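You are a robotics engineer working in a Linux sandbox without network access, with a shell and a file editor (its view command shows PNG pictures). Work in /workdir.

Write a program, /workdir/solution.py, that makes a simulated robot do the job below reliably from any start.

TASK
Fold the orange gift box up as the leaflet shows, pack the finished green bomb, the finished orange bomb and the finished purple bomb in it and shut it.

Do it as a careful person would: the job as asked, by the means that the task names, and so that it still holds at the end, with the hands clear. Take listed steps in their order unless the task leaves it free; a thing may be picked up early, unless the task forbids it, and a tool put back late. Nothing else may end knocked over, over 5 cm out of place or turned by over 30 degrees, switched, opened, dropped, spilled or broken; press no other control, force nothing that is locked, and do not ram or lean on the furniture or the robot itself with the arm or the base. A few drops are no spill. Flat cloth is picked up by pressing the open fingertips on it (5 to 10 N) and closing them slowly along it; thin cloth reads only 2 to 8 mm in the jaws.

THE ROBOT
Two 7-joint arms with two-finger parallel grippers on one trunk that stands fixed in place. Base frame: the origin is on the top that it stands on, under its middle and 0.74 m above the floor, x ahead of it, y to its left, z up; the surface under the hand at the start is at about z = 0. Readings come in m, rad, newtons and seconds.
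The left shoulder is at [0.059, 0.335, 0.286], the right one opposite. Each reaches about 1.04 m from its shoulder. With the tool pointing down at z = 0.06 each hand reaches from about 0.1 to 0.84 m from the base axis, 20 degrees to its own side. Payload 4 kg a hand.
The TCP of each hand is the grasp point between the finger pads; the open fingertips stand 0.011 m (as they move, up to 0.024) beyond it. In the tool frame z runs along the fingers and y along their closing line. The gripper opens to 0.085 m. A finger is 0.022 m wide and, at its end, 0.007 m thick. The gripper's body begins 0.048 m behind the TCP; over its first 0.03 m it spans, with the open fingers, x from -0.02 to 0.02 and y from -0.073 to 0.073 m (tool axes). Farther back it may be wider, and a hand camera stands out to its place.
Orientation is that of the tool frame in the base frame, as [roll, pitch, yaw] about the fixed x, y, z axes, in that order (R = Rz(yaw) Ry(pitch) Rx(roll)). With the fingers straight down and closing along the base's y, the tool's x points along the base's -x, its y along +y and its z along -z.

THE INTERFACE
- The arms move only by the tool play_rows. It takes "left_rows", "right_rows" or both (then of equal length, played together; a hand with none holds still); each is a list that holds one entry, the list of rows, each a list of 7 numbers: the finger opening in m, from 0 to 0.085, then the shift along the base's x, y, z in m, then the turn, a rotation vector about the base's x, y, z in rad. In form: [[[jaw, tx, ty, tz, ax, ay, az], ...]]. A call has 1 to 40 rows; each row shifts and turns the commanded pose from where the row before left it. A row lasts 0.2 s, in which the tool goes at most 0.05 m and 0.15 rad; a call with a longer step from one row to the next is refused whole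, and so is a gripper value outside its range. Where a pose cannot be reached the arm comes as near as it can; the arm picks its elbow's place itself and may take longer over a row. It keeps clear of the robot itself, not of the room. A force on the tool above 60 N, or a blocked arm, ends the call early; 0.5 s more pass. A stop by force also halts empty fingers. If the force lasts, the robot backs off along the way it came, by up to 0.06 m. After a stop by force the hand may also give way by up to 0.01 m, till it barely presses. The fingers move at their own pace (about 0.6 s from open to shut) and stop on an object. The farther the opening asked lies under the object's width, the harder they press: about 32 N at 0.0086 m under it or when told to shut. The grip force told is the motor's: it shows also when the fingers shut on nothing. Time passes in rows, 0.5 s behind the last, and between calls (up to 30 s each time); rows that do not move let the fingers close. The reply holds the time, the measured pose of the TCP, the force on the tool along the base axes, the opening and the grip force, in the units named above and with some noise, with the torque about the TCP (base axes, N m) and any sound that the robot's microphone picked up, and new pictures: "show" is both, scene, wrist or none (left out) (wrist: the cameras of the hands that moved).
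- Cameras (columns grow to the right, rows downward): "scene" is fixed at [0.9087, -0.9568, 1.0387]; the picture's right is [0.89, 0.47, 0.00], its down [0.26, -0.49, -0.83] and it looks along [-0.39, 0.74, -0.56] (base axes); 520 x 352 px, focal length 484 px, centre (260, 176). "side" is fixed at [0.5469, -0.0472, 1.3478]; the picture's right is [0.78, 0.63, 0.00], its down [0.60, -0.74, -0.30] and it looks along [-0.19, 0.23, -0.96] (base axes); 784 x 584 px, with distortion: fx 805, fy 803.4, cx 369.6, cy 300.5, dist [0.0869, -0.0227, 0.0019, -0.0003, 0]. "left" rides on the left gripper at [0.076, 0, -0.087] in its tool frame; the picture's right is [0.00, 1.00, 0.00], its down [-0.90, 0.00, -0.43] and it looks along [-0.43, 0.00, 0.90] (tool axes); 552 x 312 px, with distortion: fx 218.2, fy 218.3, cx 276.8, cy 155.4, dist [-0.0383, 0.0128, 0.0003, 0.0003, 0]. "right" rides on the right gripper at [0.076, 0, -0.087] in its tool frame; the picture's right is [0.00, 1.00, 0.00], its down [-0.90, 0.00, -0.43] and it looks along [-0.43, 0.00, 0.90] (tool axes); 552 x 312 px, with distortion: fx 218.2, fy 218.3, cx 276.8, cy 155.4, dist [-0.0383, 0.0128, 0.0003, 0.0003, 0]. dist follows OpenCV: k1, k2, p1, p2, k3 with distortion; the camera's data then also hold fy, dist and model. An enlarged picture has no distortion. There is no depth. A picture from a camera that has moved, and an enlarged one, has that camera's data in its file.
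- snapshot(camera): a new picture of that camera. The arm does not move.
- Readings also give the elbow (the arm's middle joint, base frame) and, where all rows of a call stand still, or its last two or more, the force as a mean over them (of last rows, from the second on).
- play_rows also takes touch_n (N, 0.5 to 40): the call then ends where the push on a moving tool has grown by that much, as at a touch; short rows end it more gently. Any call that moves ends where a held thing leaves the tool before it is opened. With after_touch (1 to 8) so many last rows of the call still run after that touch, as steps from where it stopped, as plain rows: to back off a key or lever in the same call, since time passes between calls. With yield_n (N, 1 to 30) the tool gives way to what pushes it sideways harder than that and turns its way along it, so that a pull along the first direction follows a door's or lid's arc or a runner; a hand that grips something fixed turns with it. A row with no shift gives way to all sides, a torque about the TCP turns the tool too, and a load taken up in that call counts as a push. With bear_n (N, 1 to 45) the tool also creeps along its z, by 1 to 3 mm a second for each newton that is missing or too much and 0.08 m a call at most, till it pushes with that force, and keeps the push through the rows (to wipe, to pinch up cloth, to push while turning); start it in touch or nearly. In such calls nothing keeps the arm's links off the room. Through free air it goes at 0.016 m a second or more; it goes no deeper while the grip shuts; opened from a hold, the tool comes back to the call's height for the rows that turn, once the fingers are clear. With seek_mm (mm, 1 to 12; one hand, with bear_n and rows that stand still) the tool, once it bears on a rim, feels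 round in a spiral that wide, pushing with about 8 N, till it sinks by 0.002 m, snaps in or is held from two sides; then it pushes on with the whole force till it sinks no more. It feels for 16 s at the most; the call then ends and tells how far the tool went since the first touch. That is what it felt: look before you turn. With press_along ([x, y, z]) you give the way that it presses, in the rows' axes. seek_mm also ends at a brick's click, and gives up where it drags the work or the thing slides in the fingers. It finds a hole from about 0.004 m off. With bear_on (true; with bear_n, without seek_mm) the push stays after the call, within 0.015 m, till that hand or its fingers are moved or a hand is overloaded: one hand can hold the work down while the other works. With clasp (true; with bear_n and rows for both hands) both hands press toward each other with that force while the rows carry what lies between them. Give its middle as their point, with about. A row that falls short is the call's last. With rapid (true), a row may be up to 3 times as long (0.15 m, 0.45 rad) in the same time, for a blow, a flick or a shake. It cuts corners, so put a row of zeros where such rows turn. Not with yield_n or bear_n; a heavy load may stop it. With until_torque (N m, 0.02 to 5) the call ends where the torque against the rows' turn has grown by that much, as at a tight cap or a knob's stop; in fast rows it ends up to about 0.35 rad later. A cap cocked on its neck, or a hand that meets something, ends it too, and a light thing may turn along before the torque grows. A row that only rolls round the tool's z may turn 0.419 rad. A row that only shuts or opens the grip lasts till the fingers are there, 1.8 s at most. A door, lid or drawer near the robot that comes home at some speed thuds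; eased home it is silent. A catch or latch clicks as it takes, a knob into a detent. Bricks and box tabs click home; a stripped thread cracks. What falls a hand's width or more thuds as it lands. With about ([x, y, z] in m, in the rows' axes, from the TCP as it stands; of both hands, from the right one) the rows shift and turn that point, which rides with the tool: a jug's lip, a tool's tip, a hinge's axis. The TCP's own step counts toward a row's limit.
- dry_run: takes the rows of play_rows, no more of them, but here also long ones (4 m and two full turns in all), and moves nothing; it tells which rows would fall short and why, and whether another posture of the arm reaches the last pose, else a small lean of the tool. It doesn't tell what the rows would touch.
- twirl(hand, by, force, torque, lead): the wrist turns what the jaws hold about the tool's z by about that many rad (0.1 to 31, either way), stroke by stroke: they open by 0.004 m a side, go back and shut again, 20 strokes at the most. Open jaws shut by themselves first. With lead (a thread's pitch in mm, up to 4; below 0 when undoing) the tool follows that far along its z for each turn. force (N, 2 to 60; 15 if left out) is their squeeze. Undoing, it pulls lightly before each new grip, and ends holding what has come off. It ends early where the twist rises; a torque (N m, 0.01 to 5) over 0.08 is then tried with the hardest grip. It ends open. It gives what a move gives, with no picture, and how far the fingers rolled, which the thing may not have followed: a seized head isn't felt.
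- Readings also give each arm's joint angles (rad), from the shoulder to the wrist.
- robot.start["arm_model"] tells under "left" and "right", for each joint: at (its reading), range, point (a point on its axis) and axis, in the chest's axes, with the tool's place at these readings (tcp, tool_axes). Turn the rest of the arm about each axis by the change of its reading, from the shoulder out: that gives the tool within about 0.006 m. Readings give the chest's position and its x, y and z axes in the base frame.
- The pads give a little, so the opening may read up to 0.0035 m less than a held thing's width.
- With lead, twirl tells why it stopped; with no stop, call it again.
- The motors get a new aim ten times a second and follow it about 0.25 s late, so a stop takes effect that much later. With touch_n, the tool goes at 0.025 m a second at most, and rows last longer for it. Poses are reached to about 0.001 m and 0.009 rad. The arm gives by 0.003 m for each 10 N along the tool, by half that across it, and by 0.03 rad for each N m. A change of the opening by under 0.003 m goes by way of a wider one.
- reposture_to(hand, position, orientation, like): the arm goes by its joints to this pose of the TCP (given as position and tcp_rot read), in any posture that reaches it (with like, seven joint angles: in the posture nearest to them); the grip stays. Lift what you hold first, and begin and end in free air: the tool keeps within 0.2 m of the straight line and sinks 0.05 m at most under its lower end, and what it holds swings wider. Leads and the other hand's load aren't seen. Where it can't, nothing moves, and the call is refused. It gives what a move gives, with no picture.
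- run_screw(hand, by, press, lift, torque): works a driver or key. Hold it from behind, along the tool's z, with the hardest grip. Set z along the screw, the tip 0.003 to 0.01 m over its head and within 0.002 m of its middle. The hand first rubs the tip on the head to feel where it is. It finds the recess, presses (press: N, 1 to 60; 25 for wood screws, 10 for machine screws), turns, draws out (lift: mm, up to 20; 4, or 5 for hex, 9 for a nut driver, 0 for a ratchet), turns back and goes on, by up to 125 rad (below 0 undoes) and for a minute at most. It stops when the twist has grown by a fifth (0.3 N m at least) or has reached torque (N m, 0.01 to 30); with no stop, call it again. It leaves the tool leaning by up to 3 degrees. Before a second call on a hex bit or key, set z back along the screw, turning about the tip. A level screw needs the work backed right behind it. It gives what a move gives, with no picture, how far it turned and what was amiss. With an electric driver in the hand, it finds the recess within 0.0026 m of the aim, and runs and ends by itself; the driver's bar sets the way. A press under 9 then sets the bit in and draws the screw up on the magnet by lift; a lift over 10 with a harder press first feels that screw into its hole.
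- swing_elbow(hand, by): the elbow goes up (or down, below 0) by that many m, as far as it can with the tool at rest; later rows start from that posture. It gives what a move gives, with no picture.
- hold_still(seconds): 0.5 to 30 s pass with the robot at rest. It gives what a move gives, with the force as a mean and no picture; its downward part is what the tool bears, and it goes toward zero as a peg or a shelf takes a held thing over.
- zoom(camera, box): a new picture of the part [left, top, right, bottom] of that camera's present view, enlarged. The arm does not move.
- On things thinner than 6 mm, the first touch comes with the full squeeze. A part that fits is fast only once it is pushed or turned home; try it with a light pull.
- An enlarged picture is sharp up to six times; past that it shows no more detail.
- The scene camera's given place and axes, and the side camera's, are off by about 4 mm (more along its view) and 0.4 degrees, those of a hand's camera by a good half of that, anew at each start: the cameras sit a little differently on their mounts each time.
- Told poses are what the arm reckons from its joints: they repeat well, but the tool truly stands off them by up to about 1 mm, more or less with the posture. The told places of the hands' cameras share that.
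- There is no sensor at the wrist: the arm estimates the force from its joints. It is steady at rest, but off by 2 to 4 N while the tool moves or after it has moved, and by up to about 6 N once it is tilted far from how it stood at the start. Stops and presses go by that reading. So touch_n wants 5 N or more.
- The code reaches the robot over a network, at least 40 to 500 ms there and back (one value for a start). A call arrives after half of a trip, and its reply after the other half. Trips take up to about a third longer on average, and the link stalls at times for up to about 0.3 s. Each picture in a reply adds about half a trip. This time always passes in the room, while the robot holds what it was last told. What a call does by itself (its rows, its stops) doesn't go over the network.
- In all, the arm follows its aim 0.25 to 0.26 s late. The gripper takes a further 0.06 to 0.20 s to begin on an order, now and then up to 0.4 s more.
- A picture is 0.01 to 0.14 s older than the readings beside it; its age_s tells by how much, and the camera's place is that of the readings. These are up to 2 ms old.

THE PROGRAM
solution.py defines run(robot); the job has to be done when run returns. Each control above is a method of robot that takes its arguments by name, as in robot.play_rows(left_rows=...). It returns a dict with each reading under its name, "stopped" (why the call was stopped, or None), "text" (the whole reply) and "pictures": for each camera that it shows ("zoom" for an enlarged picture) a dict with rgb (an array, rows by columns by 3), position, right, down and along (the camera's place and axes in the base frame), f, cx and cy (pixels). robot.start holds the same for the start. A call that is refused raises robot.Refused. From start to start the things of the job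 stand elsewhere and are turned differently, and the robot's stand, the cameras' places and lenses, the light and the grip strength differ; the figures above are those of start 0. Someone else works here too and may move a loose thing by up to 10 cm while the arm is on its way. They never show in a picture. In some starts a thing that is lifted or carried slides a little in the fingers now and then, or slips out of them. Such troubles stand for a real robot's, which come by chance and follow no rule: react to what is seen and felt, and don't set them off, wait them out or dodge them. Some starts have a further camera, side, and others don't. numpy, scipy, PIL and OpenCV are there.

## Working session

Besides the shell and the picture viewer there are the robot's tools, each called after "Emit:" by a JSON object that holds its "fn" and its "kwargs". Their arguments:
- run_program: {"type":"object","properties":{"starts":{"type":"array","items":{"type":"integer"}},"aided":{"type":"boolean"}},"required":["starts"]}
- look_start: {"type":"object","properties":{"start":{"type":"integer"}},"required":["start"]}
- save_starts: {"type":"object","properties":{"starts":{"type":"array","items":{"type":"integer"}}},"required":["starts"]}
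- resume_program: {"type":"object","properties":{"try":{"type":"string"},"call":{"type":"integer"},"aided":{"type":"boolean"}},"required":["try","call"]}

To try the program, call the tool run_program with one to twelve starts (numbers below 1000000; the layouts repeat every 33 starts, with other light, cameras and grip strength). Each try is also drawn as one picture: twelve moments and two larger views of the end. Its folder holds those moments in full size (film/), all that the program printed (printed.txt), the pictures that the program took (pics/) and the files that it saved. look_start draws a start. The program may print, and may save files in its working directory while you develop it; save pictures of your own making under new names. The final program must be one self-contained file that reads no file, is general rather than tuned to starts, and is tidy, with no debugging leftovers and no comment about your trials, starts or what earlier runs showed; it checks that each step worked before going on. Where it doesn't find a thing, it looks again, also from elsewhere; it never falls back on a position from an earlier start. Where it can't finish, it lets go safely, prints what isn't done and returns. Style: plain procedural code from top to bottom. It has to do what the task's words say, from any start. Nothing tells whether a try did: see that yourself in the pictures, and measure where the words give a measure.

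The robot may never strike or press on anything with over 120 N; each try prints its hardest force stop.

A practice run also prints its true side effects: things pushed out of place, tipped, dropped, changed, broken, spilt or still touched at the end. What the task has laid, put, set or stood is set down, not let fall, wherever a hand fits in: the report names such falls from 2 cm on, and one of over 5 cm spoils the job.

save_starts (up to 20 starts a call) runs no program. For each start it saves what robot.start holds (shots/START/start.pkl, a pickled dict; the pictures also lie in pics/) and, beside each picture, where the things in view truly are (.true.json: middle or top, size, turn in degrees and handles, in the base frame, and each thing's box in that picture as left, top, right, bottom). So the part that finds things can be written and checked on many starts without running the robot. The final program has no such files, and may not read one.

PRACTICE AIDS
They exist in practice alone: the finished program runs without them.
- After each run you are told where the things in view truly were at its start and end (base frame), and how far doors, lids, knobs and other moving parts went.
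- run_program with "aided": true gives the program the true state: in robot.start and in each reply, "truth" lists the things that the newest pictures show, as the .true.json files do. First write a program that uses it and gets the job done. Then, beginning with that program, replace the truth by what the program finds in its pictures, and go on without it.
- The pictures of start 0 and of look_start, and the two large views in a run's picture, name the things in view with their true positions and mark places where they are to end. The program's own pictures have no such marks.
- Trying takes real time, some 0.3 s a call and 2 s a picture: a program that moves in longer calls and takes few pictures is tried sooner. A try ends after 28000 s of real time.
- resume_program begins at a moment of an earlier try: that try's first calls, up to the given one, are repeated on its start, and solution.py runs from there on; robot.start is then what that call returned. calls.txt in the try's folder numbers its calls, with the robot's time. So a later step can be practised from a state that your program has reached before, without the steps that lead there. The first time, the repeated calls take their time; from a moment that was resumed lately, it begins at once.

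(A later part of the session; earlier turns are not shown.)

```bash
cd /workdir && cat src/c_see.py src/c_track.py src/c_view.py
```

```text
# ---------------------------------------------------------------- maps of the table

CELL = 4.
MAP_X, MAP_Y = np.meshgrid(np.arange(-300, 800, CELL), np.arange(-850, 850, CELL), indexing='ij')


def on_map(values, x, y):
    i = np.clip(np.rint((x - MAP_X[0, 0]) / CELL).astype(int), 0, MAP_X.shape[0] - 1)
    j = np.clip(np.rint((y - MAP_Y[0, 0]) / CELL).astype(int), 0, MAP_X.shape[1] - 1)
    return values[i, j]


def distance_from(region):
    """Each cell's distance from a region, below zero inside it."""
    return CELL * (ndimage.distance_transform_edt(~region) - ndimage.distance_transform_edt(region))


def disc(x, y, radius):
    return np.hypot(MAP_X - x, MAP_Y - y) - radius


# The trunk, its foot and the arms' bases, each with what lies behind it, as a map of distances and a height.
ROBOT_PARTS = [(np.hypot(np.maximum(MAP_X - x, 0), abs(MAP_Y) - y) - radius, height)
               for x, y, radius, height in ((0, 0, 28, 1000), (40, 0, 35, 70), (60, 330, 55, 400))]


# ---------------------------------------------------------------- pictures

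def project(view, points):
    """Pixel columns, rows and depths of points in the base frame."""
    local = (points - view.place) @ view.axes
    depth = np.maximum(local[..., 2], 15)
    return view.cx + view.f * local[..., 0] / depth, view.cy + view.f * local[..., 1] / depth, depth


def pixel(image, u, v, outside=0):
    """The image's values at these places."""
    u, v = np.rint(u).astype(int), np.rint(v).astype(int)
    inside = (u >= 0) & (u < image.shape[1]) & (v >= 0) & (v < image.shape[0])
    return np.where(inside, image[v * inside, u * inside], outside)


def aim_camera(view, mount):
    """Correct the camera's told pose by a shift and a turn in its own axes."""
    place, axes = view.told
    view.place, view.axes = place + axes @ mount[:3], axes @ turn(*mount[3:])


def robot_balls(hand):
    """Balls (x, y, z, radius) that cover what a hand's camera may see of the robot."""
    def link(a, b, radius):
        return np.linspace([*a, radius], [*b, radius], 12)

    tcp, axes, gap = measured(other(hand))
    balls = np.concatenate([HAND_BALLS, [[0, side * gap / 2, z, 24] for side in (1, -1) for z in (15, 40)]])
    parts = [np.c_[tcp + (balls[:, :3] * [1, 1, -1] + [0, 0, 24]) @ axes.T, balls[:, 3]], link([0, 0, 20], [0, 0, 500], 35)]
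    for name in HANDS:
        parts += [link(SHOULDER[name] * [1, 1, 0.1], SHOULDER[name], 55), link(SHOULDER[name], 1000 * np.array(S.last[name + '_elbow']), 55)]
    return np.concatenate(parts)


def unhidden(view):
    """The pixels that the robot does not hide."""
    v, u = np.indices(view.rgb.shape[:2])
    aside = abs(u - view.cx) - 1.9 * measured(view.hand)[2] / 2
    free = (v < 180 + 0.6 * np.maximum(aside - 35, 0)) & (v < 286)
    if holds_bomb(view.hand):
        free &= np.hypot(u - view.cx, v - 205) > 62
    else:
        free |= (aside < -12) & (v < 286)
    free, balls = (free & (view.rgb.sum(-1) > 0)).astype(np.uint8), robot_balls(view.hand)
    for u, v, depth, radius in zip(*project(view, balls[:, :3]), balls[:, 3]):
        if depth > 60:
            cv2.circle(free, (int(u), int(v)), int(view.f * (radius + 8) / depth), 0, -1)
    return cv2.erode(free, np.ones((3, 3), np.uint8)) > 0


def read_colours(view):
    """Measure the picture's colours against the bare table's and tell card (1) from what is surely no card (-1)."""
    v, u = np.indices(view.free.shape)
    rays = np.stack([u - view.cx, v - view.cy, 0 * u + view.f], -1) @ view.axes.T
    spots = view.place - rays * view.place[2] / np.minimum(rays[..., 2:], -1)
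    view.over_table = on_map(S.table, spots[..., 0], spots[..., 1]) > 5
    colours = view.rgb[view.over_table & view.free]
    if len(colours) < 500:
        raise Failed('the table is not in view')
    blueness = colours[:, 2] / (colours[:, 0] + 20)
    view.colour = cv2.GaussianBlur(view.rgb / np.median(colours[blueness >= np.quantile(blueness, 0.6)], 0), (0, 0), 0.6) + 0.01
    red, green, blue = np.moveaxis(view.colour, -1, 0)
    card = (green < 0.68 * red) & (blue < 0.47 * red) & (red > 0.3)
    clear = ((green > 0.74 * red) | (blue > 0.6 * red)) & (red > 0.35)
    view.card = (card.astype(np.float32) - clear) * view.free
    standing = np.clip((0.475 - green / red) / 0.05, -1, 1) * (view.card > 0)  # card that stands upright shows a deeper orange
    view.evidence = np.float32(np.dstack([np.where(view.over_table, view.card, np.minimum(view.card, 0)), 0.6 * standing * view.over_table]))
    view.chroma, view.shade = (red - blue) / (red + blue + 0.1), np.log(red)


def take_view(hand):
    """A new picture of a hand's camera, without distortion."""
    shot = dbg_snap(S.robot.snapshot(camera=hand))['pictures'][hand]
    dbg_shot(hand, shot)
    lens = np.array([[shot['f'], 0, shot['cx']], [0, shot.get('fy', shot['f']), shot['cy']], [0, 0, 1]])
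    even = np.array([[shot['f'], 0, shot['cx']], [0, shot['f'], shot['cy']], [0, 0, 1]])
    view = SimpleNamespace(hand=hand, f=shot['f'], cx=shot['cx'], cy=shot['cy'],
                           told=(1000 * np.array(shot['position']), np.array([shot['right'], shot['down'], shot['along']]).T),
                           rgb=cv2.undistort(np.float32(shot['rgb']), lens, np.array(shot.get('dist', np.zeros(5))), None, even))
    aim_camera(view, S.mounts[hand])
    view.free = unhidden(view)
    read_colours(view)
    return view


# ---------------------------------------------------------------- following the box

NAMES = list(PANELS)
MOVED_BY = np.array([[hangs_on(panel, crease) for crease in NAMES] for panel in NAMES])


def make_rims():
    """Points along the panels' outlines (panel, place, direction, way out), and each panel's sides as half planes."""
    rims, sides = [], []
    for index, name in enumerate(NAMES):
        outline = np.array([[x, y, 0.] for x, y in PANELS[name][3]])
        points, directions = along_outline(outline, 9)
        outward = np.cross(directions, [0, 0, 1])
        outward *= np.sign(((points - outline.mean(0)) * outward).sum(1))[:, None]
        rims.append(np.c_[np.full(len(points), index), points, directions, outward])
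        sides.append(np.resize(np.unique(np.c_[outward[:, :2], (points * outward).sum(1)].round(3), axis=0), (8, 3)))
    rims = np.concatenate(rims)
    return rims[:, 0].astype(int), rims[:, 1:4], rims[:, 4:7], rims[:, 7:], np.array(sides)


RIM_PANEL, RIM_POINT, RIM_ALONG, RIM_OUT, PANEL_SIDES = make_rims()


def posed(box, angles):
    """The panels' axes and shifts in the base frame."""
    axes, shifts = frames(angles)
    return turn(z=box[2]) @ axes, to_world(shifts, box)


def first_hit(view, pose, points):
    """How far behind each point its ray from the camera first meets the card."""
    axes, shifts = pose
    start = np.einsum('kj,kji->ki', view.place - shifts, axes)[:, None]
    rays = (points - view.place) @ axes
    share = -start[..., 2] / (rays[..., 2] + 1e-9)
    spots = start[..., :2] + share[..., None] * rays[..., :2]
    met = (spots @ PANEL_SIDES[..., :2].transpose(0, 2, 1) < PANEL_SIDES[:, None, :, 2] + 0.5).all(-1) & (share > 0)
    return (np.where(met, share, np.inf).min(0) - 1) * np.linalg.norm(points - view.place, axis=1)


def rims_seen(view, pose, which=slice(None)):
    """The rim points' places, their ways out across the line of sight, and how far behind them the next card is."""
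    axes, shifts = pose[0][RIM_PANEL[which]], pose[1][RIM_PANEL[which]]
    points, along, outward = (np.einsum('nij,nj->ni', axes, part[which]) for part in (RIM_POINT, RIM_ALONG, RIM_OUT))
    across = np.cross(points + shifts - view.place, along)
    across *= np.sign((across * outward).sum(1, keepdims=True)) / (np.linalg.norm(across, axis=1, keepdims=True) + 1e-9)
    points += shifts + HALF_CARD * axes[..., 2] * np.sign((across * axes[..., 2]).sum(1, keepdims=True))
    return points, across, np.minimum(first_hit(view, pose, points + 1.5 * across), first_hit(view, pose, points + 6 * across))


def across_picture(view, points, across):
    """Where points lie in the picture, the direction of `across` there, and the pixels that a millimetre along it makes."""
    u, v, _ = project(view, points)
    normal = (across @ view.axes)[:, :2]
    length = np.linalg.norm(normal, axis=1)
    return u, v, normal / length[:, None], view.f / ((points - view.place) @ view.axes[:, 2] * length)


def measure_outline(view, pose, reach):
    """Measure, in pixels, how far the card's edges lie from the model's: by colour against the table, else by shading.

    Returns the rim points found, their places, ways out, pixels a mm and distances, and how many of the outline's points were met and sought."""
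    points, across, behind = rims_seen(view, pose)
    u, v, normal, scale = across_picture(view, points, across)
    offsets = np.arange(-reach - 3, reach + 3.1, 0.5)
    us, vs = np.float32(u[:, None] + offsets * normal[:, :1]), np.float32(v[:, None] + offsets * normal[:, 1:])
    chroma, shade = (cv2.remap(image, us, vs, cv2.INTER_LINEAR) for image in (view.chroma, view.shade))
    card, free = pixel(view.card, us, vs), pixel(view.free, us, vs, False)
    inside = (card[:, :-12] > 0) & free[:, 6:-6] & free[:, 12:]
    against_table = inside & (card[:, 12:] < 0) & np.isinf(behind)[:, None]
    shaded = ~against_table.any(1, keepdims=True) & (reach < 6)
    step = np.where(shaded, abs(shade[:, 4:-8] - shade[:, 8:-4]) / 2, chroma[:, 4:-8] - chroma[:, 8:-4])
    edges = np.where(shaded, inside, against_table)
    best = np.clip((step * edges / (1 + (offsets[6:-6] / reach) ** 2)).argmax(1), 1, step.shape[1] - 2)
    before, peak, after = (step[np.arange(len(best)), best + shift] for shift in (-1, 0, 1))
    distance = offsets[6 + best] + 0.5 * np.clip((before - after) / np.minimum(2 * (before - 2 * peak + after), -1e-6), -1, 1)
    shown = (behind > 8) & (scale > 0) & free[:, len(offsets) // 2]
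    found = shown & edges[np.arange(len(best)), best] & (peak > 0.08)
    sought = shown & np.isinf(behind) & pixel(view.over_table, u, v, False)
    return np.flatnonzero(found), points[found], across[found], scale[found], distance[found], (found & sought & (abs(distance) < 1.5)).sum(), sought.sum()


def refine(views, box, angles, play_of, mount_play=(0.5, 0.05)):
    """Fit the box's pose, the creases (each within its play) and the cameras' mounts to the card's outline in the views.

    Returns these and the share of the outline that was met."""
    start = np.array([*box, *(angles.get(name, 0) for name in NAMES), *S.mounts['left'], *S.mounts['right']], float)
    stiffness = 1 / np.array([50, 50, 20, *(play_of[name] for name in NAMES), *np.tile(np.repeat(mount_play, 3), 2)]) ** 2
    state, mount_at = start.copy(), {'left': slice(-12, -6), 'right': slice(-6, None)}
    hinges, hinge_axes = (np.array([[*PANELS[name][part], 0.] for name in NAMES]) for part in (1, 2))
    for reach in (12, 12, 8, 8, 5, 5, 3, 3, 3):
        pose = posed(state[:3], dict(zip(NAMES, state[3:])))
        hinge, hinge_axis = np.einsum('kij,kj->ki', pose[0], hinges) + pose[1], np.einsum('kij,kj->ki', pose[0], hinge_axes)
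        normal, pull, met, total = np.diag(stiffness), stiffness * (start - state), 0, 0
        for view in views:
            aim_camera(view, state[mount_at[view.hand]])
            rim, points, across, scale, distance, hits, sought = measure_outline(view, pose, reach)
            slope = np.zeros((len(rim), len(state)))
            slope[:, :2] = across[:, :2]
            slope[:, 2] = np.radians(np.cross(points - [*state[:2], 0], across)[:, 2])
            slope[:, 3:-12] = np.radians((np.cross(points[:, None] - hinge, across[:, None]) * hinge_axis).sum(-1)) * MOVED_BY[RIM_PANEL[rim]]
            slope[:, mount_at[view.hand]] = -np.c_[across @ view.axes, np.radians(np.cross(points - view.place, across) @ view.axes)]
            slope *= scale[:, None]
            weight = 1 / (1 + (3.5 * distance / reach) ** 2)
            normal += (slope.T * weight) @ slope
            pull += (slope.T * weight) @ distance
            met, total = met + hits, total + sought
        state += np.linalg.solve(normal, pull)
    return state[:3], dict(zip(NAMES, state[3:])), {hand: state[mount_at[hand]] for hand in HANDS}, met / max(total, 1)


def drawn_card(view, pose):
    """The model as a picture: where there is card, and whether it stands (1) or lies (-1) there."""
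    image = np.zeros(view.evidence.shape, np.float32)
    outlines = [(np.array(PANELS[name][3]) @ axes[:, :2].T + shift, axes[:, 2]) for name, axes, shift in zip(NAMES, *pose)]
    for outline, normal in sorted(outlines, key=lambda panel: panel[0][:, 2].mean()):
        u, v, _ = project(view, outline)
        upward = normal[2] * np.sign(normal @ (view.place - outline[0]))
        cv2.fillConvexPoly(image, np.int32(np.c_[u, v] * 8), (1, float(np.interp(upward, [0.3, 0.85], [1, -1]))), shift=3)
    return image


def near_card(view, pixels):
    return cv2.dilate(drawn_card(view, posed(S.box, S.angles))[..., 0], np.ones((2 * pixels + 1,) * 2, np.uint8)) > 0


def likeness(views, box, angles):
    """How well a shape agrees with the views."""
    pose = posed(box, angles)
    return sum(np.vdot(view.evidence, drawn_card(view, pose)) for view in views)


def seek_box(views, box, angles, reach, swing, unsure=()):
    """A few poses near `box` in which the panels that do not hang on an unsure crease lie well on card."""
    def best_of(boxes, points):
        spots = np.stack(np.broadcast_arrays(*placed_at(points, boxes), points[:, 2]), -1)
        cover = sum(pixel(view.evidence[..., 0], *project(view, spots)[:2]).mean(-1) for view in views)
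        return cover.max(), boxes[cover.argmax()]

    outlines = [outline for name, outline in folded(angles).items() if not any(hangs_on(name, crease) for crease in unsure if crease != 'floor')]
    inner, outer = (np.concatenate([share * along_outline(outline, spacing)[0] + (1 - share) * outline.mean(0) for outline in outlines])
                    for share, spacing in ((0.65, 45), (0.93, 28)))
    shifts, near = np.arange(-reach, reach + 1, 10 + reach / 50), np.arange(-16, 17, 4)
    covers, boxes = zip(*[best_of(box + lattice(shifts, shifts, [yaw]), inner) for yaw in np.arange(-swing, swing + 1, 6)])
    peaks = np.flatnonzero(covers == ndimage.maximum_filter1d(covers, 5))
    return [best_of(boxes[peak] + lattice(near, near, np.arange(-8, 9, 2)), outer)[1] for peak in sorted(peaks, key=lambda peak: -covers[peak])[:5]]


def seek_creases(views, box, angles, hoped):
    """The angles of the creases in `hoped` that suit the views best, searched from where they were and from where they should be."""
    turns = [{name: 1} for name in hoped if name != 'floor']
    turns += [{name: 1, child: way} for name in hoped for child in hoped if PANELS[child][0] == name for way in [1 if name == 'floor' else -1]]

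    def worth(shape):
        return likeness(views, box, shape) - 1.5 * sum(min(abs(shape[name] - hoped[name]), 40) for name in hoped)

    def climbed(angles):
        for steps in (np.arange(-120, 121, 6), np.arange(-18, 19, 3), np.arange(-4, 5)):
            for ways in turns:
                tries = [{**angles, **{name: angles[name] + way * step for name, way in ways.items()}} for step in sorted(steps, key=abs)]
                angles = max((shape for shape in tries if all(RANGES[name][0] <= shape[name] <= RANGES[name][1] for name in ways) or shape == angles),
                             key=worth)
        return angles

    return max(climbed({**angles, **hoped}), climbed(angles), key=worth) if hoped else angles


RANGES = {name: (-60, 125) if name[0] in ('ear', 'wing') or name in ('lid', 'tuck') else (0, 45 if name == 'floor' else 112) for name in NAMES}


def follow(views, reach=130):
    """Find the box's pose anew, and the angles of the creases in S.hoped. Tells whether the outline then fits the pictures."""
    def fitted(box):
        fit = refine(views, box, seek_creases(views, box, angles, hoped), play_of)
        return refine(views, fit[0], seek_creases(views, fit[0], angles, {name: fit[1][name] for name in hoped}), play_of) if hoped else fit

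    angles, hoped = {name: angle(name) for name in NAMES}, S.hoped
    play_of = {name: 15 if name in hoped else 0.01 if name == 'floor' else 2.5 for name in NAMES}
    fits = [fitted(S.box)]
    if fits[0][3] < 0.72:
        fits += [fitted(box) for box in seek_box(views, S.box, angles, reach, min(0.45 * reach, 180), hoped)[:3]]
    box, found, _, met = max(fits, key=lambda fit: fit[3])
    fitting = met > (0.58 if apart(box, S.box) < 250 else 0.8)
    if fitting:
        loose = ('front', 'back', 'lid') if found['back'] > 50 else ()
        S.box, S.angles, S.hoped = box, {name: np.clip(found[name], *RANGES[name]) if name in (*hoped, *loose) else angles[name] for name in NAMES}, {}
    dbg_seen('look', met, hoped)
    return fitting


# ---------------------------------------------------------------- the table and what stands on it

def from_above(views, image_of):
    """A map of the table's plane: the mean of an image over the views that show each cell, and their number."""
    total, count = 0, 0
    for view in views:
        u, v, _ = project(view, np.stack([MAP_X, MAP_Y, 0 * MAP_X], -1))
        total, count = total + pixel(image_of(view) * view.free, u, v), count + pixel(view.free, u, v, False)
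    return total / np.maximum(count, 1), count


def find_table(views):
    """Take the rectangle that holds the most cells of the table's colour and the fewest others."""
    def best_span(sums):
        rise = np.r_[0, np.cumsum(sums)]
        end = (rise - np.minimum.accumulate(rise)).argmax()
        return slice(rise[:end + 1].argmin(), end)

    def rectangle(yaw):
        cells = [np.rint((cos(a) * MAP_X + sin(a) * MAP_Y)[::2, ::2] / 8 + 150).astype(int) for a in (yaw, yaw + 90)]
        turned, across = np.bincount((300 * cells[0] + cells[1]).ravel(), votes[::2, ::2].ravel(), 90000).reshape(300, 300), slice(110, 190)
        for _ in range(3):
            along = best_span(turned[:, across].sum(1))
            across = best_span(turned[along].sum(0))
        return turned[along, across].sum(), yaw, along, across

    votes, _ = from_above(views, lambda view: np.where((abs(view.chroma) < 0.1) & (view.shade > -0.8), 1, np.where(view.card > 0, -0.3, -1)))
    _, yaw, *spans = max(map(rectangle, range(-45, 45)), key=lambda found: found[0])
    inside = [abs((cos(a) * MAP_X + sin(a) * MAP_Y) / 8 + 150.5 - (span.start + span.stop) / 2) < (span.stop - span.start) / 2
              for a, span in zip((yaw, yaw + 90), spans)]
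    S.table = -distance_from(inside[0] & inside[1])


def bomb_pixels(view, colour):
    """1 where the picture has the bomb's colour, -1 where it has not, 0 where it cannot tell."""
    red, green, blue = np.moveaxis(view.colour, -1, 0)
    if colour == 'orange':
        return view.card * ~near_card(view, 3)
    mine = (green > 1.2 * red) & (green > 1.2 * blue) if colour == 'green' else (blue > 1.35 * green) & (red > 1.1 * green)
    return (2. * (mine & (view.colour.sum(-1) > 0.3)) - 1) * view.free


def seek_bomb(views, colour, near=None):
    """The best place for a ball of that colour, with other colours around it, and how well it fits (up to 1)."""
    def fits(places):
        heights = BOMB_RADIUS + np.where(on_map(S.board, *places.T) < 0, BOARD_HEIGHT, 0)
        centres, total, count = np.c_[places, heights], 0, 0
        for view, image in zip(views, images):
            rays = centres - view.place
            right = np.cross(view.axes[:, 1], rays)
            right, down = (way / np.linalg.norm(way, axis=1, keepdims=True) for way in (right, np.cross(rays, right)))
            seen = pixel(image, *project(view, centres[:, None] + ring[:, :1] * right[:, None] + ring[:, 1:] * down[:, None])[:2])
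            total, count = total + seen @ signs, count + abs(seen) @ abs(signs)
        return centres, total / (count + 0.2 * len(views)) - (0 if near is None else np.linalg.norm(centres[:, :2] - near[:2], axis=1) / 1500)

    ring = BOMB_RADIUS * np.array([[share * cos(a), share * sin(a)] for share in (0.6, 0.88, 1.12, 1.3) for a in range(0, 360, 20)])
    signs, images = np.repeat([1, 1, -1, -1], 18) / 72, [bomb_pixels(view, colour) for view in views]
    places = np.stack([MAP_X, MAP_Y, 0 * MAP_X + 32], -1)[(S.table > -10) & (S.leaflet > -20)]
    places = places[sum(pixel(ndimage.maximum_filter(image, 5), *project(view, places)[:2]) for view, image in zip(views, images)) > 0, :2]
    if not len(places):
        return None, 0
    centres, scores = fits(places)
    centres, scores = fits(centres[scores.argmax(), :2] + lattice(range(-6, 7), range(-6, 7)))
    return centres[scores.argmax()], scores.max()


def find_leaflet(views):
    """The distances from the leaflet, which is known by its orange drawings."""
    drawn, count = from_above(views, lambda view: (view.chroma > 0.2) & ~near_card(view, 6))
    drawn = ndimage.binary_opening((drawn > 0.22) & (count > 0) & (S.table > 25) & (S.board > 60), iterations=2)
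    if not drawn.any():
        return disc(0, 0, -1000)
    groups, _ = ndimage.label(distance_from(drawn) < 70)
    cells = np.argwhere(drawn & (groups == np.bincount(groups[drawn]).argmax()))
    return distance_from(cv2.fillConvexPoly(np.zeros(drawn.shape, np.uint8), cv2.convexHull(np.int32(cells[:, ::-1])), 1) > 0) - 25


def note_things():
    """List what the hands and the card must keep clear of, each as a map of distances and a height."""
    S.things = [(S.board, BOARD_HEIGHT + 1), (S.leaflet, 280)] + [(disc(*centre[:2], 30), 74) for centre in S.bombs.values() if not in_box(centre)]


def find_things(views):
    """Find the bombs, the board under them and the leaflet. Tells whether all bombs were seen."""
    S.board, S.leaflet, found = disc(0, 0, np.inf), disc(0, 0, -1000), {}
    for colour in ('green', 'purple', 'orange'):
        found[colour], fit = seek_bomb(views, colour, np.mean([*found.values()], 0) if colour == 'orange' else None)
        dbg_log(colour, found[colour], '%.2f' % fit)
        if fit < 0.35:
            return False
    a, b = max(((a, b) for a in found.values() for b in found.values()), key=lambda ends: np.linalg.norm(ends[0] - ends[1]))
    X, Y, _ = np.moveaxis(to_box(np.stack([MAP_X, MAP_Y, 0 * MAP_X], -1), [*(a + b)[:2] / 2, angle_of(*(b - a)[:2])]), -1, 0)
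    S.bombs, S.board = found, distance_from((abs(X) < 50 + np.linalg.norm(b - a) / 2) & (abs(Y) < 60))
    S.leaflet = find_leaflet(views)
    note_things()
    return True


# ---------------------------------------------------------------- looking

def views_from_above(x, y, yaw=0):
    travel({hand: world_pose([np.clip(x, 300, 450), np.clip(y, -280, 280) + side * 150, 380], pointing_down(side * yaw), 85)
            for hand, side in zip(HANDS, SIDES)})
    return [take_view(hand) for hand in HANDS]


def survey():
    """Find the table, the flat blank and the other things, and learn from the blank how the cameras sit on the hands."""
    def fitted(views, box):
        return refine(views, box, {}, dict.fromkeys(NAMES, 0.01), (2.5, 0.25))

    for x, y in ((440, 0), (400, 200), (400, -200)):
        S.table, S.mounts = -disc(150, 0, 380), {hand: np.zeros(6) for hand in HANDS}
        views = views_from_above(x, y)
        find_table(views)
        for view in views:
            read_colours(view)
        box, _, _, met = max((fitted(views, box) for box in seek_box(views, np.array([300., 0, 0]), {}, 400, 180)), key=lambda fit: fit[3])
        if met < 0.5:
            continue
        x, y, _ = to_world([0, 59, 0], box)
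        for yaw in (60, -60, 0):
            views += views_from_above(x + 45 * cos(yaw), y, yaw)
        S.box, _, S.mounts, met = fitted(views, box)
        find_table(views)
        dbg_seen('survey', met)
        if met > 0.7 and find_things(views):
            return
    raise Failed('finding the blank and the bombs')


def look(hands=HANDS):
    """See where the box is and what the creases that were worked on have come to."""
    if not follow([take_view(hand) for hand in hands]):
        raise Failed('the box is not as expected')


def look_from_above():
    """Find the box from above, if need be from several places. Returns the views."""
    x, y, _ = to_world([0, 59, 0])
    for spot, reach in (((x + 45, y), 130), ((x, y, 50), 200), ((440, 0), 400), ((400, 200), 400), ((400, -200), 400)):
        views = views_from_above(*spot)
        if follow(views, reach):
            return views
        S.hoped = {**S.angles, **S.hoped}
    raise Failed('finding the box again')
```

```bash
cd /workdir && cat src/d_fold.py src/e_pack.py
```

```text
# ---------------------------------------------------------------- folding
# In these steps `side` is the side of the box that the working hand comes from; the other hand holds the box.

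def lift_edge(hand, edge, length, squeeze):
    """Crease a flat flap by pressing a fingertip against its end and raising it, first a little and then far.

    edge(r, z) is the pose with the finger's side r from the crease and z over the table."""
    move(hand, [edge(length + 8, 100), edge(length + 8, 30), edge(length + 8, 10)])
    level = np.clip(tip(hand)[2], -2.5, 2) if touch(hand, edge(length + 8, -6)) else -3
    dbg('touched', hand)
    r, path = length - squeeze, []
    for top, rest in ((14, 4), (46, 16)):
        arc = [edge(r * cos(a), level + r * sin(a)) for a in range(2, top + 1, 2)]
        path += [(edge(length + 6, level - 1.5), 2), (edge(r, level - 1.5), 5), (edge(r, level + 1), 2)] + arc + [(arc[-1], 8)]
        path += arc[-2:rest // 2 - 2:-1] + [(edge(length + 8, level + r * sin(rest)), 6), edge(length + 8, level + 3)]
    move(hand, path)
    dbg('lifted', hand)


def front_edge(side, camera, r, z):
    """The finger against the front wall's end, with the hand's camera to the front (1) or to the back (-1)."""
    return at(side, 40, -51 - r, z, -90 * camera, fwd=1.5, x=-11 * camera)


def hold_back_wall(side):
    hand, pose = arm(-side), at(-side, -30, 100, 0, yaw=0, lean=30)
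    hold_down(hand, pose, [shifted(pose, dz=100)])


def crease_front_wall(side, camera, squeeze):
    edge = partial(front_edge, side, camera)
    lift_edge(arm(side), edge, 68, squeeze)
    move(arm(side), [edge(76, 100), ready(side)])


def crease_back_wall(side, camera):
    """Curl the floor up by the front wall while the back wall is held down."""
    def curl(floor):
        wall, overlap = 18 + 1.25 * floor, np.interp(floor, [0, 20], [16, 22])
        return edge(102 * cos(floor) - 102 + 66 * cos(wall), max(102 * sin(floor) + 68 * sin(wall) - overlap, 4))

    edge = partial(front_edge, side, camera)
    path = [curl(a) for a in range(0, 58, 3)]
    move(arm(side), [edge(80, 100), edge(80, 20), edge(76, 4)] + path + [(path[-1], 5)] + path[:6:-2] + [edge(75, 100), ready(side)])


def hold_side_flap(side, X, lean, swung):
    """Press the other hand's side flap down, X off the middle; the hand leans outward and is swung toward the front."""
    axes = turn(z=side * swung) @ at(-side, 0, 0, 0, 0, lean)[1]
    pose = world_pose(to_world([-side * X, 0, 0]), axes, 72)
    hold_down(arm(-side), pose, [shifted(pose, dz=130)], 42)


def behind_wall(wing, camera, X, Y, Z, back=0):
    """The finger behind the back wall on the side `wing`, with the hand's camera inward (1) or outward (-1)."""
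    return at(wing, X, Y, Z, 90 + 90 * camera, 10, -back, y=-7 * camera)


def stand_back_wall(side, wing, camera):
    """Swing the back wall and the lid up by the root of a wing of the lid."""
    def push(a):
        return pose(110, 51 + 164 * cos(a), 160 * sin(a) - 24) if a <= 80 else pose(110, 52 + 136 * cos(a), 2 + 136 * sin(a))

    pose = partial(behind_wall, wing, camera)
    move(arm(side), [pose(115, 222, 190), pose(110, 226, 130), pose(110, 226, 16)]
         + [push(a) for a in range(14, 123, 4)] + [push(a) for a in range(114, 49, -8)] + [pose(112, 222, 110)])
    dbg('stood', arm(side))


def fold_back_wall(side, wing, camera, top):
    """Fold the back wall far over, so that it springs back to upright."""
    def push(a):
        return pose(50, 52 + 52 * cos(a), 2 + 52 * sin(a), np.interp(a, [110, 150], [20, 10]))

    hand, pose = arm(side), partial(behind_wall, wing, camera)
    under = [pose(60, 215, 30), pose(50, 150, 35, 5), pose(50, 100, 45, 15)]
    move(hand, [pose(112, 222, 110), pose(112, 222, 30), under[0]]
         + [(stop, 5) for stop in under[1:] + [push(90)]] + [push(a) for a in [*range(95, 131, 5), *np.linspace(132, top, 10)]])
    wait(22)
    dbg('held', hand)
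    move(hand, [push(a) for a in np.arange(top - 3, 89, -6)] + under[:0:-1] + [pose(60, 170, 130), pose(60, 170, 260)])
    travel({hand: ready(side)})


def fold_front_wall(side, camera, top):
    """Fold the front wall far over. Where the wall faces the trunk, the hand works on its far half, with the camera to the back."""
    def pose(Y, Z, fwd=0):
        return at(side, 30 if camera > 0 else -55, Y, Z, -90 * camera, fwd=fwd, x=-11 * camera)

    def push(a):
        along, height = (52 * cos(a), 2 + 52 * sin(a)) if a > 90 else (65 * cos(a), max(68 * sin(a) - 16, 4))
        return pose(-52 - along, height, np.interp(a, [40, 90, 150], [0, 0, 12] if camera > 0 else [0, 12, 27]))

    hand = arm(side)
    move(hand, [pose(-132, 130), pose(-132, 40), pose(-132, 4)] + [push(a) for a in [*range(12, 139, 6), *np.linspace(140, top, 7)]])
    wait(22)
    dbg('held', hand)
    move(hand, [push(a) for a in np.arange(top, 60, -12)] + [pose(-100 if camera > 0 else -120, 130), ready(side)])


def hold_floor(side, X=20, gap=66, lean=0):
    """Reach into the box from the front with the other hand and press its floor down, X off the middle."""
    pose = at(-side, X, 3, 0, lean=lean, fwd=16, gap=gap)
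    hold_down(arm(-side), pose, [at(-side, X + 20, -80, 170, fwd=16, gap=gap), backed(pose, 100)], 42)


def fold_ear(side, end, top):
    """Sweep the ear of the back (end 1) or front (end -1) wall into the box and press it over.

    The fingertip pushes near the ear's foot, so that the wall is not tipped, and the hand lies low to pass the lid's wing."""
    def pose(X, Y, a=0):
        fwd = np.interp(a, [20, 110], [-5, 22] if end > 0 else [5, 0])
        yaw = np.interp(a, [100, 150], [-90, -110]) if end > 0 else -90
        return at(side, X, end * Y, np.interp(a, [60, 110], [13, 15]), yaw, np.interp(a, [60, 110], [55, 50]), fwd)

    def push(a):
        along, off = np.interp(a, [0, 30, 80, 150], [36, 36, 32, 36]), 11 * abs(cos(a)) + 4.5 * abs(sin(a)) + 1.25
        return pose(104 + along * cos(a) + off * sin(a), 51 - along * sin(a) + off * cos(a), a)

    hand = arm(side)
    move(hand, [pose(178, 20), pose(175, 104), pose(137, 104), (pose(137, 75), 2)] + [push(a) for a in np.linspace(0, top, 15)])
    wait(6)
    dbg('ear', hand)
    move(hand, [push(a) for a in np.linspace(top - 15, 80, 5)] + [pose(178, 20, 60)])


def fold_ears(side, tops):
    """Fold the ears of one side; tops maps an ear's end to the angle that it is pressed over to."""
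    hand, beside = arm(side), at(side, 190, -10, 110, lean=50, fwd=10)
    move(hand, [beside])
    for end, top in tops.items():
        fold_ear(side, end, top)
    move(hand, [beside, ready(side)])


def square_front_wall(side):
    """Push the front wall in until its ears stand on the floor."""
    def pose(X, Y, Z):
        return at(side, X, Y, Z, lean=50, fwd=12)

    move(arm(side), [pose(170, -70, 110), pose(135, -95, 50), pose(92, -85, 50), (pose(92, -61, 50), 6), (pose(92, -61, 50), 5),
                     (pose(92, -85, 50), 5), pose(170, -85, 110), ready(side)])


def square_back_wall(side, to):
    """Set the back wall to this angle by pinching the lid's wing."""
    def pose(back, Z, gap):
        return at(side, 132 + 0.27 * (Z - 124), 51 + Z * cos(back) - (Z - 68) * sin(angle('lid')), Z, yaw=0, lean=15, fwd=to - 90, gap=gap)

    now = min(max(angle('back') + 5, 65), to)
    move(arm(side), [at(side, 190, 10, 220, yaw=0, lean=15, gap=85), pose(now, 200, 85), pose(now, 124, 85), (pose(to, 124, 0), 12),
                     (pose(to, 124, 0), 6), (pose(to, 124, 30), 8), pose(to, 200, 40), at(side, 190, 10, 220, yaw=0, lean=15), ready(side)])


def crease_side(side, squeeze):
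    def edge(r, z):
        return at(side, 107 + r, -22, z, 180, lean=-1.5, x=11)

    lift_edge(arm(side), edge, 141.5, squeeze)
    move(arm(side), [edge(155, 130), ready(side)])


def roll_side(side, sprung):
    """Stand a creased side flap up (or catch one that has sprung out again) and roll its inner wall over the ears."""
    def rolling(roll, out=0, up=0):
        """The inner finger bears on the inner wall; from 90 degrees on the outer one backs the outer wall."""
        d = np.interp(roll, [0, 90, 150, 180], [42, 44, 44, 35])
        X = 107 - 5.9 * sin(roll / 2) - d * sin(roll) + 1.25 * cos(roll)
        Z = 69.75 + 5.9 * cos(roll / 2) + d * cos(roll) + 1.25 * sin(roll)
        lean = np.interp(roll, [0, 30, 80, 145, 165], [0, 0, 28, 8, 0])
        corner = np.interp(roll + lean, [0, 45, 70, 90, 110], [13, 11, 7, 4, 0])
        gap = np.interp(roll, [0, 40, 80], [0, 70, 76]) if roll <= 80 else (108.5 + np.interp(roll, [80, 120], [10, 0]) - X) / cos(lean)
        return at(side, X + out, -10, Z + up, lean=lean, gap=gap, y=gap / 2 + corner)

    hand, S.clicked = arm(side), False
    if sprung:
        move(hand, [rolling(90, 70, 90), rolling(90, 70, 3), (rolling(90, 0, 5), 10)])
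    else:
        move(hand, [at(side, 270, -10, 130), at(side, 270, -10, 10)]
             + [at(side, 107 + 137 * cos(a), -10, max(137 * sin(a) - 22, 6), y=13) for a in range(8, 89, 4)])
        dbg('edge', hand)
        move(hand, [rolling(a) for a in range(10, 81, 10)])
    for rolls in (range(90, 121, 10), range(130, 151, 5), range(155, 166, 5)):
        move(hand, [rolling(a) for a in rolls])
    dbg('rolled', hand)


def straddle_side(side):
    move(arm(side), [at(side, 104, -10, 130, gap=40), at(side, 100, -10, 33, gap=40)])


def seat_tab(side):
    """Pinch a rolled side wall, ever lower, and draw it down until its tab clicks into the slot; then press its top."""
    hand = arm(side)
    for Z in (33, 23, 14):
        move(hand, [(at(side, 104, -10, Z, gap=14), 3), (at(side, 104, -10, Z), 8)])
        move(hand, [(at(side, 104, -10, Z - 9), 5)])
        dbg('down', hand)
        if S.clicked and S.rehearsal is None:
            break
    move(hand, [(at(side, 104, -10, Z - 9, gap=20), 3), at(side, 104, -10, 86, gap=20), (at(side, 102, -10, 82), 3), (at(side, 102, -10, 66), 8)])
    dbg('pressed', hand)
    move(hand, [(at(side, 102, -10, 86), 2), at(side, 104, -10, 110), at(side, 150, -50, 160), ready(side)])


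def fold_wing(side, top):
    """Sweep a wing of the lid forward and press it over, so that it stays turned inward."""
    def pose(X, Y):
        return at(side, X, Y, 112, lean=52, fwd=10)

    def push(a):
        along, off = 47, 11 * abs(cos(a)) + 4.5 * abs(sin(a)) + 1.25
        return pose(96.3 + along * cos(a) + off * sin(a), 51 - along * sin(a) + off * cos(a))

    hand = arm(side)
    move(hand, [pose(200, 0), pose(195, 95), pose(150, 95)] + [push(a) for a in np.linspace(-20, top, 16)])
    wait(5)
    move(hand, [push(a) for a in np.arange(top - 13, 70, -13)] + [pose(200, -10), ready(side)])


def crease_tuck(side, back=58, forward=35):
    """Pinch the tuck and bend it forward while the lid goes back."""
    def grip(share, gap=0., s=14):
        lid, a = -back * share, forward * share
        axes = turn(z=S.box[2]) @ turn(x=a) @ turn(y=side * 15) @ pointing_down(0 if side > 0 else 180)
        return world_pose(to_world([side * 42, 51 - 98.9 * sin(lid) - s * sin(a), 69.45 + 98.9 * cos(lid) + s * cos(a)]), axes, gap)

    hand, aside = arm(side), at(side, 200, -10, 270, yaw=0, lean=15)
    move(hand, [aside, grip(0, 50, 85), grip(0, 50), (grip(0), 5)])
    move(hand, [grip(share) for share in np.linspace(0.05, 1, 20)])
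    wait(12)
    dbg('bent', hand)
    move(hand, [grip(share) for share in np.linspace(0.95, 0.5, 8)] + [(grip(0.5, 50), 4), grip(0.5, 50, 85), aside, ready(side)])


# ---------------------------------------------------------------- packing

def around_bomb(centre, axes, gap):
    """The pose with the pads' ends just past a bomb's middle."""
    return world_pose(centre + 3.5 * axes[:, 2], axes, gap)


def way_in(X, fwd, gap):
    """The poses that bring a bomb down over the front wall and onto the box's floor."""
    axes = at(1, 0, 0, 0, fwd=fwd)[1]
    return [around_bomb(to_world([X, Y, Z]), axes, gap) for Y, Z in ((-45, 280), (-45, 205), (-8, 138), (-3, 62), (-3, 27))]


def reach_in(fwd):
    move(arm(1), way_in(0, fwd, 50))


def room_at_bomb(hand, centre, axes, obstacles=()):
    tall = [thing for thing in S.things if thing[1] > 100] + ROBOT_PARTS
    return min(hand_room(hand, *around_bomb(centre + [0, 0, z], axes, 50)[:2], [*tall, *obstacles]) for z in (0, 120, 245))


def packing_room():
    """The room to reach into the box with hands that get at the bombs, the box being well clear of these."""
    def clear_of_bombs(boxes):
        return clearance(*placed_at(card, boxes), 0, 0, around)

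    card, outside = card_points([S.angles]), [centre for centre in S.bombs.values() if not in_box(centre)]
    around, able = [(disc(*centre[:2], 75), 1) for centre in outside], set()
    for centre in outside:
        margins = {hand: max(room_at_bomb(hand, centre, pointing_down(yaw)) for yaw in range(0, 360, 30)) for hand in HANDS}
        able.add(tuple(hand for hand in HANDS if margins[hand] >= min(20, max(margins.values()))))
    return all_of([any_of([room_for([(reach_in, fwd)], [S.angles], hand) for hand in hands for fwd in (0, 20)]) for hands in able]
                  + [room_within([(clear_of_bombs,)])])


def choose_grip(colour, X):
    """The hand, its lean and its axes at the bomb that suit both the picking and the putting."""
    def worth(choice):
        hand, fwd, axes = choice
        putting = way_in(X, fwd, 50)
        room = min([40, room_at_bomb(hand, centre, axes, box)] + [hand_room(hand, *pose[:2], S.things + ROBOT_PARTS) for pose in putting]
                   + [np.linalg.norm(centre + y * axes[:, 1] - place) - 25 for y in (-43, 43) for place in neighbours])
        swing = abs(split(hand, around_bomb(centre, axes, 50))[1] - split(hand, putting[0])[1])
        return room - 0.5 * fwd - 0.03 * swing - 0.01 * abs(centre[1] - SHOULDER[hand][1])

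    centre, neighbours = S.bombs[colour], [place for name, place in S.bombs.items() if name != colour]
    along, across, _ = np.moveaxis(to_box(np.stack([MAP_X, MAP_Y, 0 * MAP_X], -1)), -1, 0)
    box = [(distance_from((abs(along) < 110) & (across > front) & (across < back)), height) for front, back, height in ((-55, 55, 72), (0, 105, 230))]
    box *= not in_box(centre)
    return max(((hand, fwd, turn(z=yaw) @ at(1, 0, 0, 0, fwd=fwd)[1]) for hand in HANDS for fwd in (0, 10, 20) for yaw in range(-180, 180, 10)), key=worth)


def holds_bomb(hand):
    return 46 < measured(hand)[2] < 56 and S.last[hand + '_grip_force'] > 1.5


def in_box(centre):
    X, Y, _ = to_box(centre)
    return abs(X) < 100 and abs(Y) < 48


def find_again(colour):
    """Look for a bomb from above. One that was let go over the box and is not seen anywhere else lies in it."""
    last = S.bombs[colour]
    for x, y in [(last[0] + 60, last[1])] + [(440, 0), (300, 280), (300, -280)] * (not in_box(last)):
        centre, fit = seek_bomb(views_from_above(x, y), colour, last)
        dbg_bomb(colour, centre, fit)
        if fit > 0.35:
            S.bombs[colour] = centre
            break
    else:
        if not in_box(last):
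            raise Failed(f'the {colour} bomb is not to be seen')
    note_things()


def pick_up(colour, hand, axes):
    """Home in on a bomb, close on it gently and lift it. Returns the pose in which it was gripped."""
    first = S.bombs[colour]
    travel({hand: around_bomb(first + [0, 0, 245], axes, 72)})
    for height in (170, 60):
        for _ in range(3):
            aimed = S.bombs[colour]
            move(hand, [around_bomb(aimed + [0, 0, height], axes, 72)])
            centre, fit = seek_bomb([take_view(hand)], colour, aimed)
            dbg_bomb(colour, centre, fit)
            if fit < 0.35 or np.linalg.norm(centre - first) > 25:
                raise Failed(f'the {colour} bomb is no longer where it was')
            S.bombs[colour] = centre
            if np.linalg.norm(centre - aimed) < 10:
                break
    move(hand, [around_bomb(centre + [0, 0, 45], axes, 72), (around_bomb(centre, axes, 72), 5), (around_bomb(centre, axes, 56), 3)])
    for gap in (52, 48, 45):
        move(hand, [(shifted(S.aim[hand], gap=gap), 4)])
        dbg('closed %s' % S.last[hand + '_grip_force'], hand)
        if S.last[hand + '_grip_force'] > 3:
            break
    gripped = S.aim[hand]
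    if not holds_bomb(hand) or move(hand, [(shifted(gripped, dz=15), 3), shifted(gripped, dz=115)], carrying=True):
        raise Failed(f'the {colour} bomb was not picked up')
    return gripped


def put_in(colour, hand, fwd, X, gripped):
    """Carry the held bomb over the box, look at the box once more and set the bomb down in it; if that cannot be done, put it back."""
    def carry_to(poses, step):
        lost = move(hand, poses, step=step, carrying=True) or not holds_bomb(hand)
        S.bombs[colour] = measured(hand)[0]
        if lost:
            raise Failed(f'the {colour} bomb slipped')

    gap = gripped[2]
    try:
        carry_to([high(gripped)] + way_in(X, fwd, gap)[:2], 35)
        look([hand])
        path = way_in(X, fwd, gap)
        carry_to([path[2], path[3], (path[4], 6)], 25)
    except Failed:
        if holds_bomb(hand):
            carry_to([high(S.aim[hand]), high(gripped), shifted(gripped, dz=15), (gripped, 3)], 25)
        raise
    dbg('down', hand)
    move(hand, [(shifted(path[4], gap=gap + 6), 3), shifted(path[2], gap=gap + 6)])


def pack(colour, side):
    """Set a bomb down near the box's middle, slide it to that side (0: leave it there) and see that it is inside."""
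    def finger(X, Z):
        return at(side, X, 0, Z, fwd=fwd, y=-7)

    hand, fwd, axes = choose_grip(colour, 15 * side)
    dbg('grip %s %s %s %.0f' % (colour, hand, fwd, angle_of(*axes[:2, 0])))
    park(other(hand))
    if in_box(S.bombs[colour]):
        travel({hand: way_in(0, fwd, 0)[1]})
    else:
        put_in(colour, hand, fwd, 15 * side, pick_up(colour, hand, axes))
    if side:
        move(hand, [finger(-25, 135), finger(-25, 17), (finger(31, 17), 10), finger(20, 17), finger(0, 135)])
    move(hand, [way_in(0, fwd, 0)[1]])
    find_again(colour)
    if in_box(S.bombs[colour]):
        del S.bombs[colour]
```

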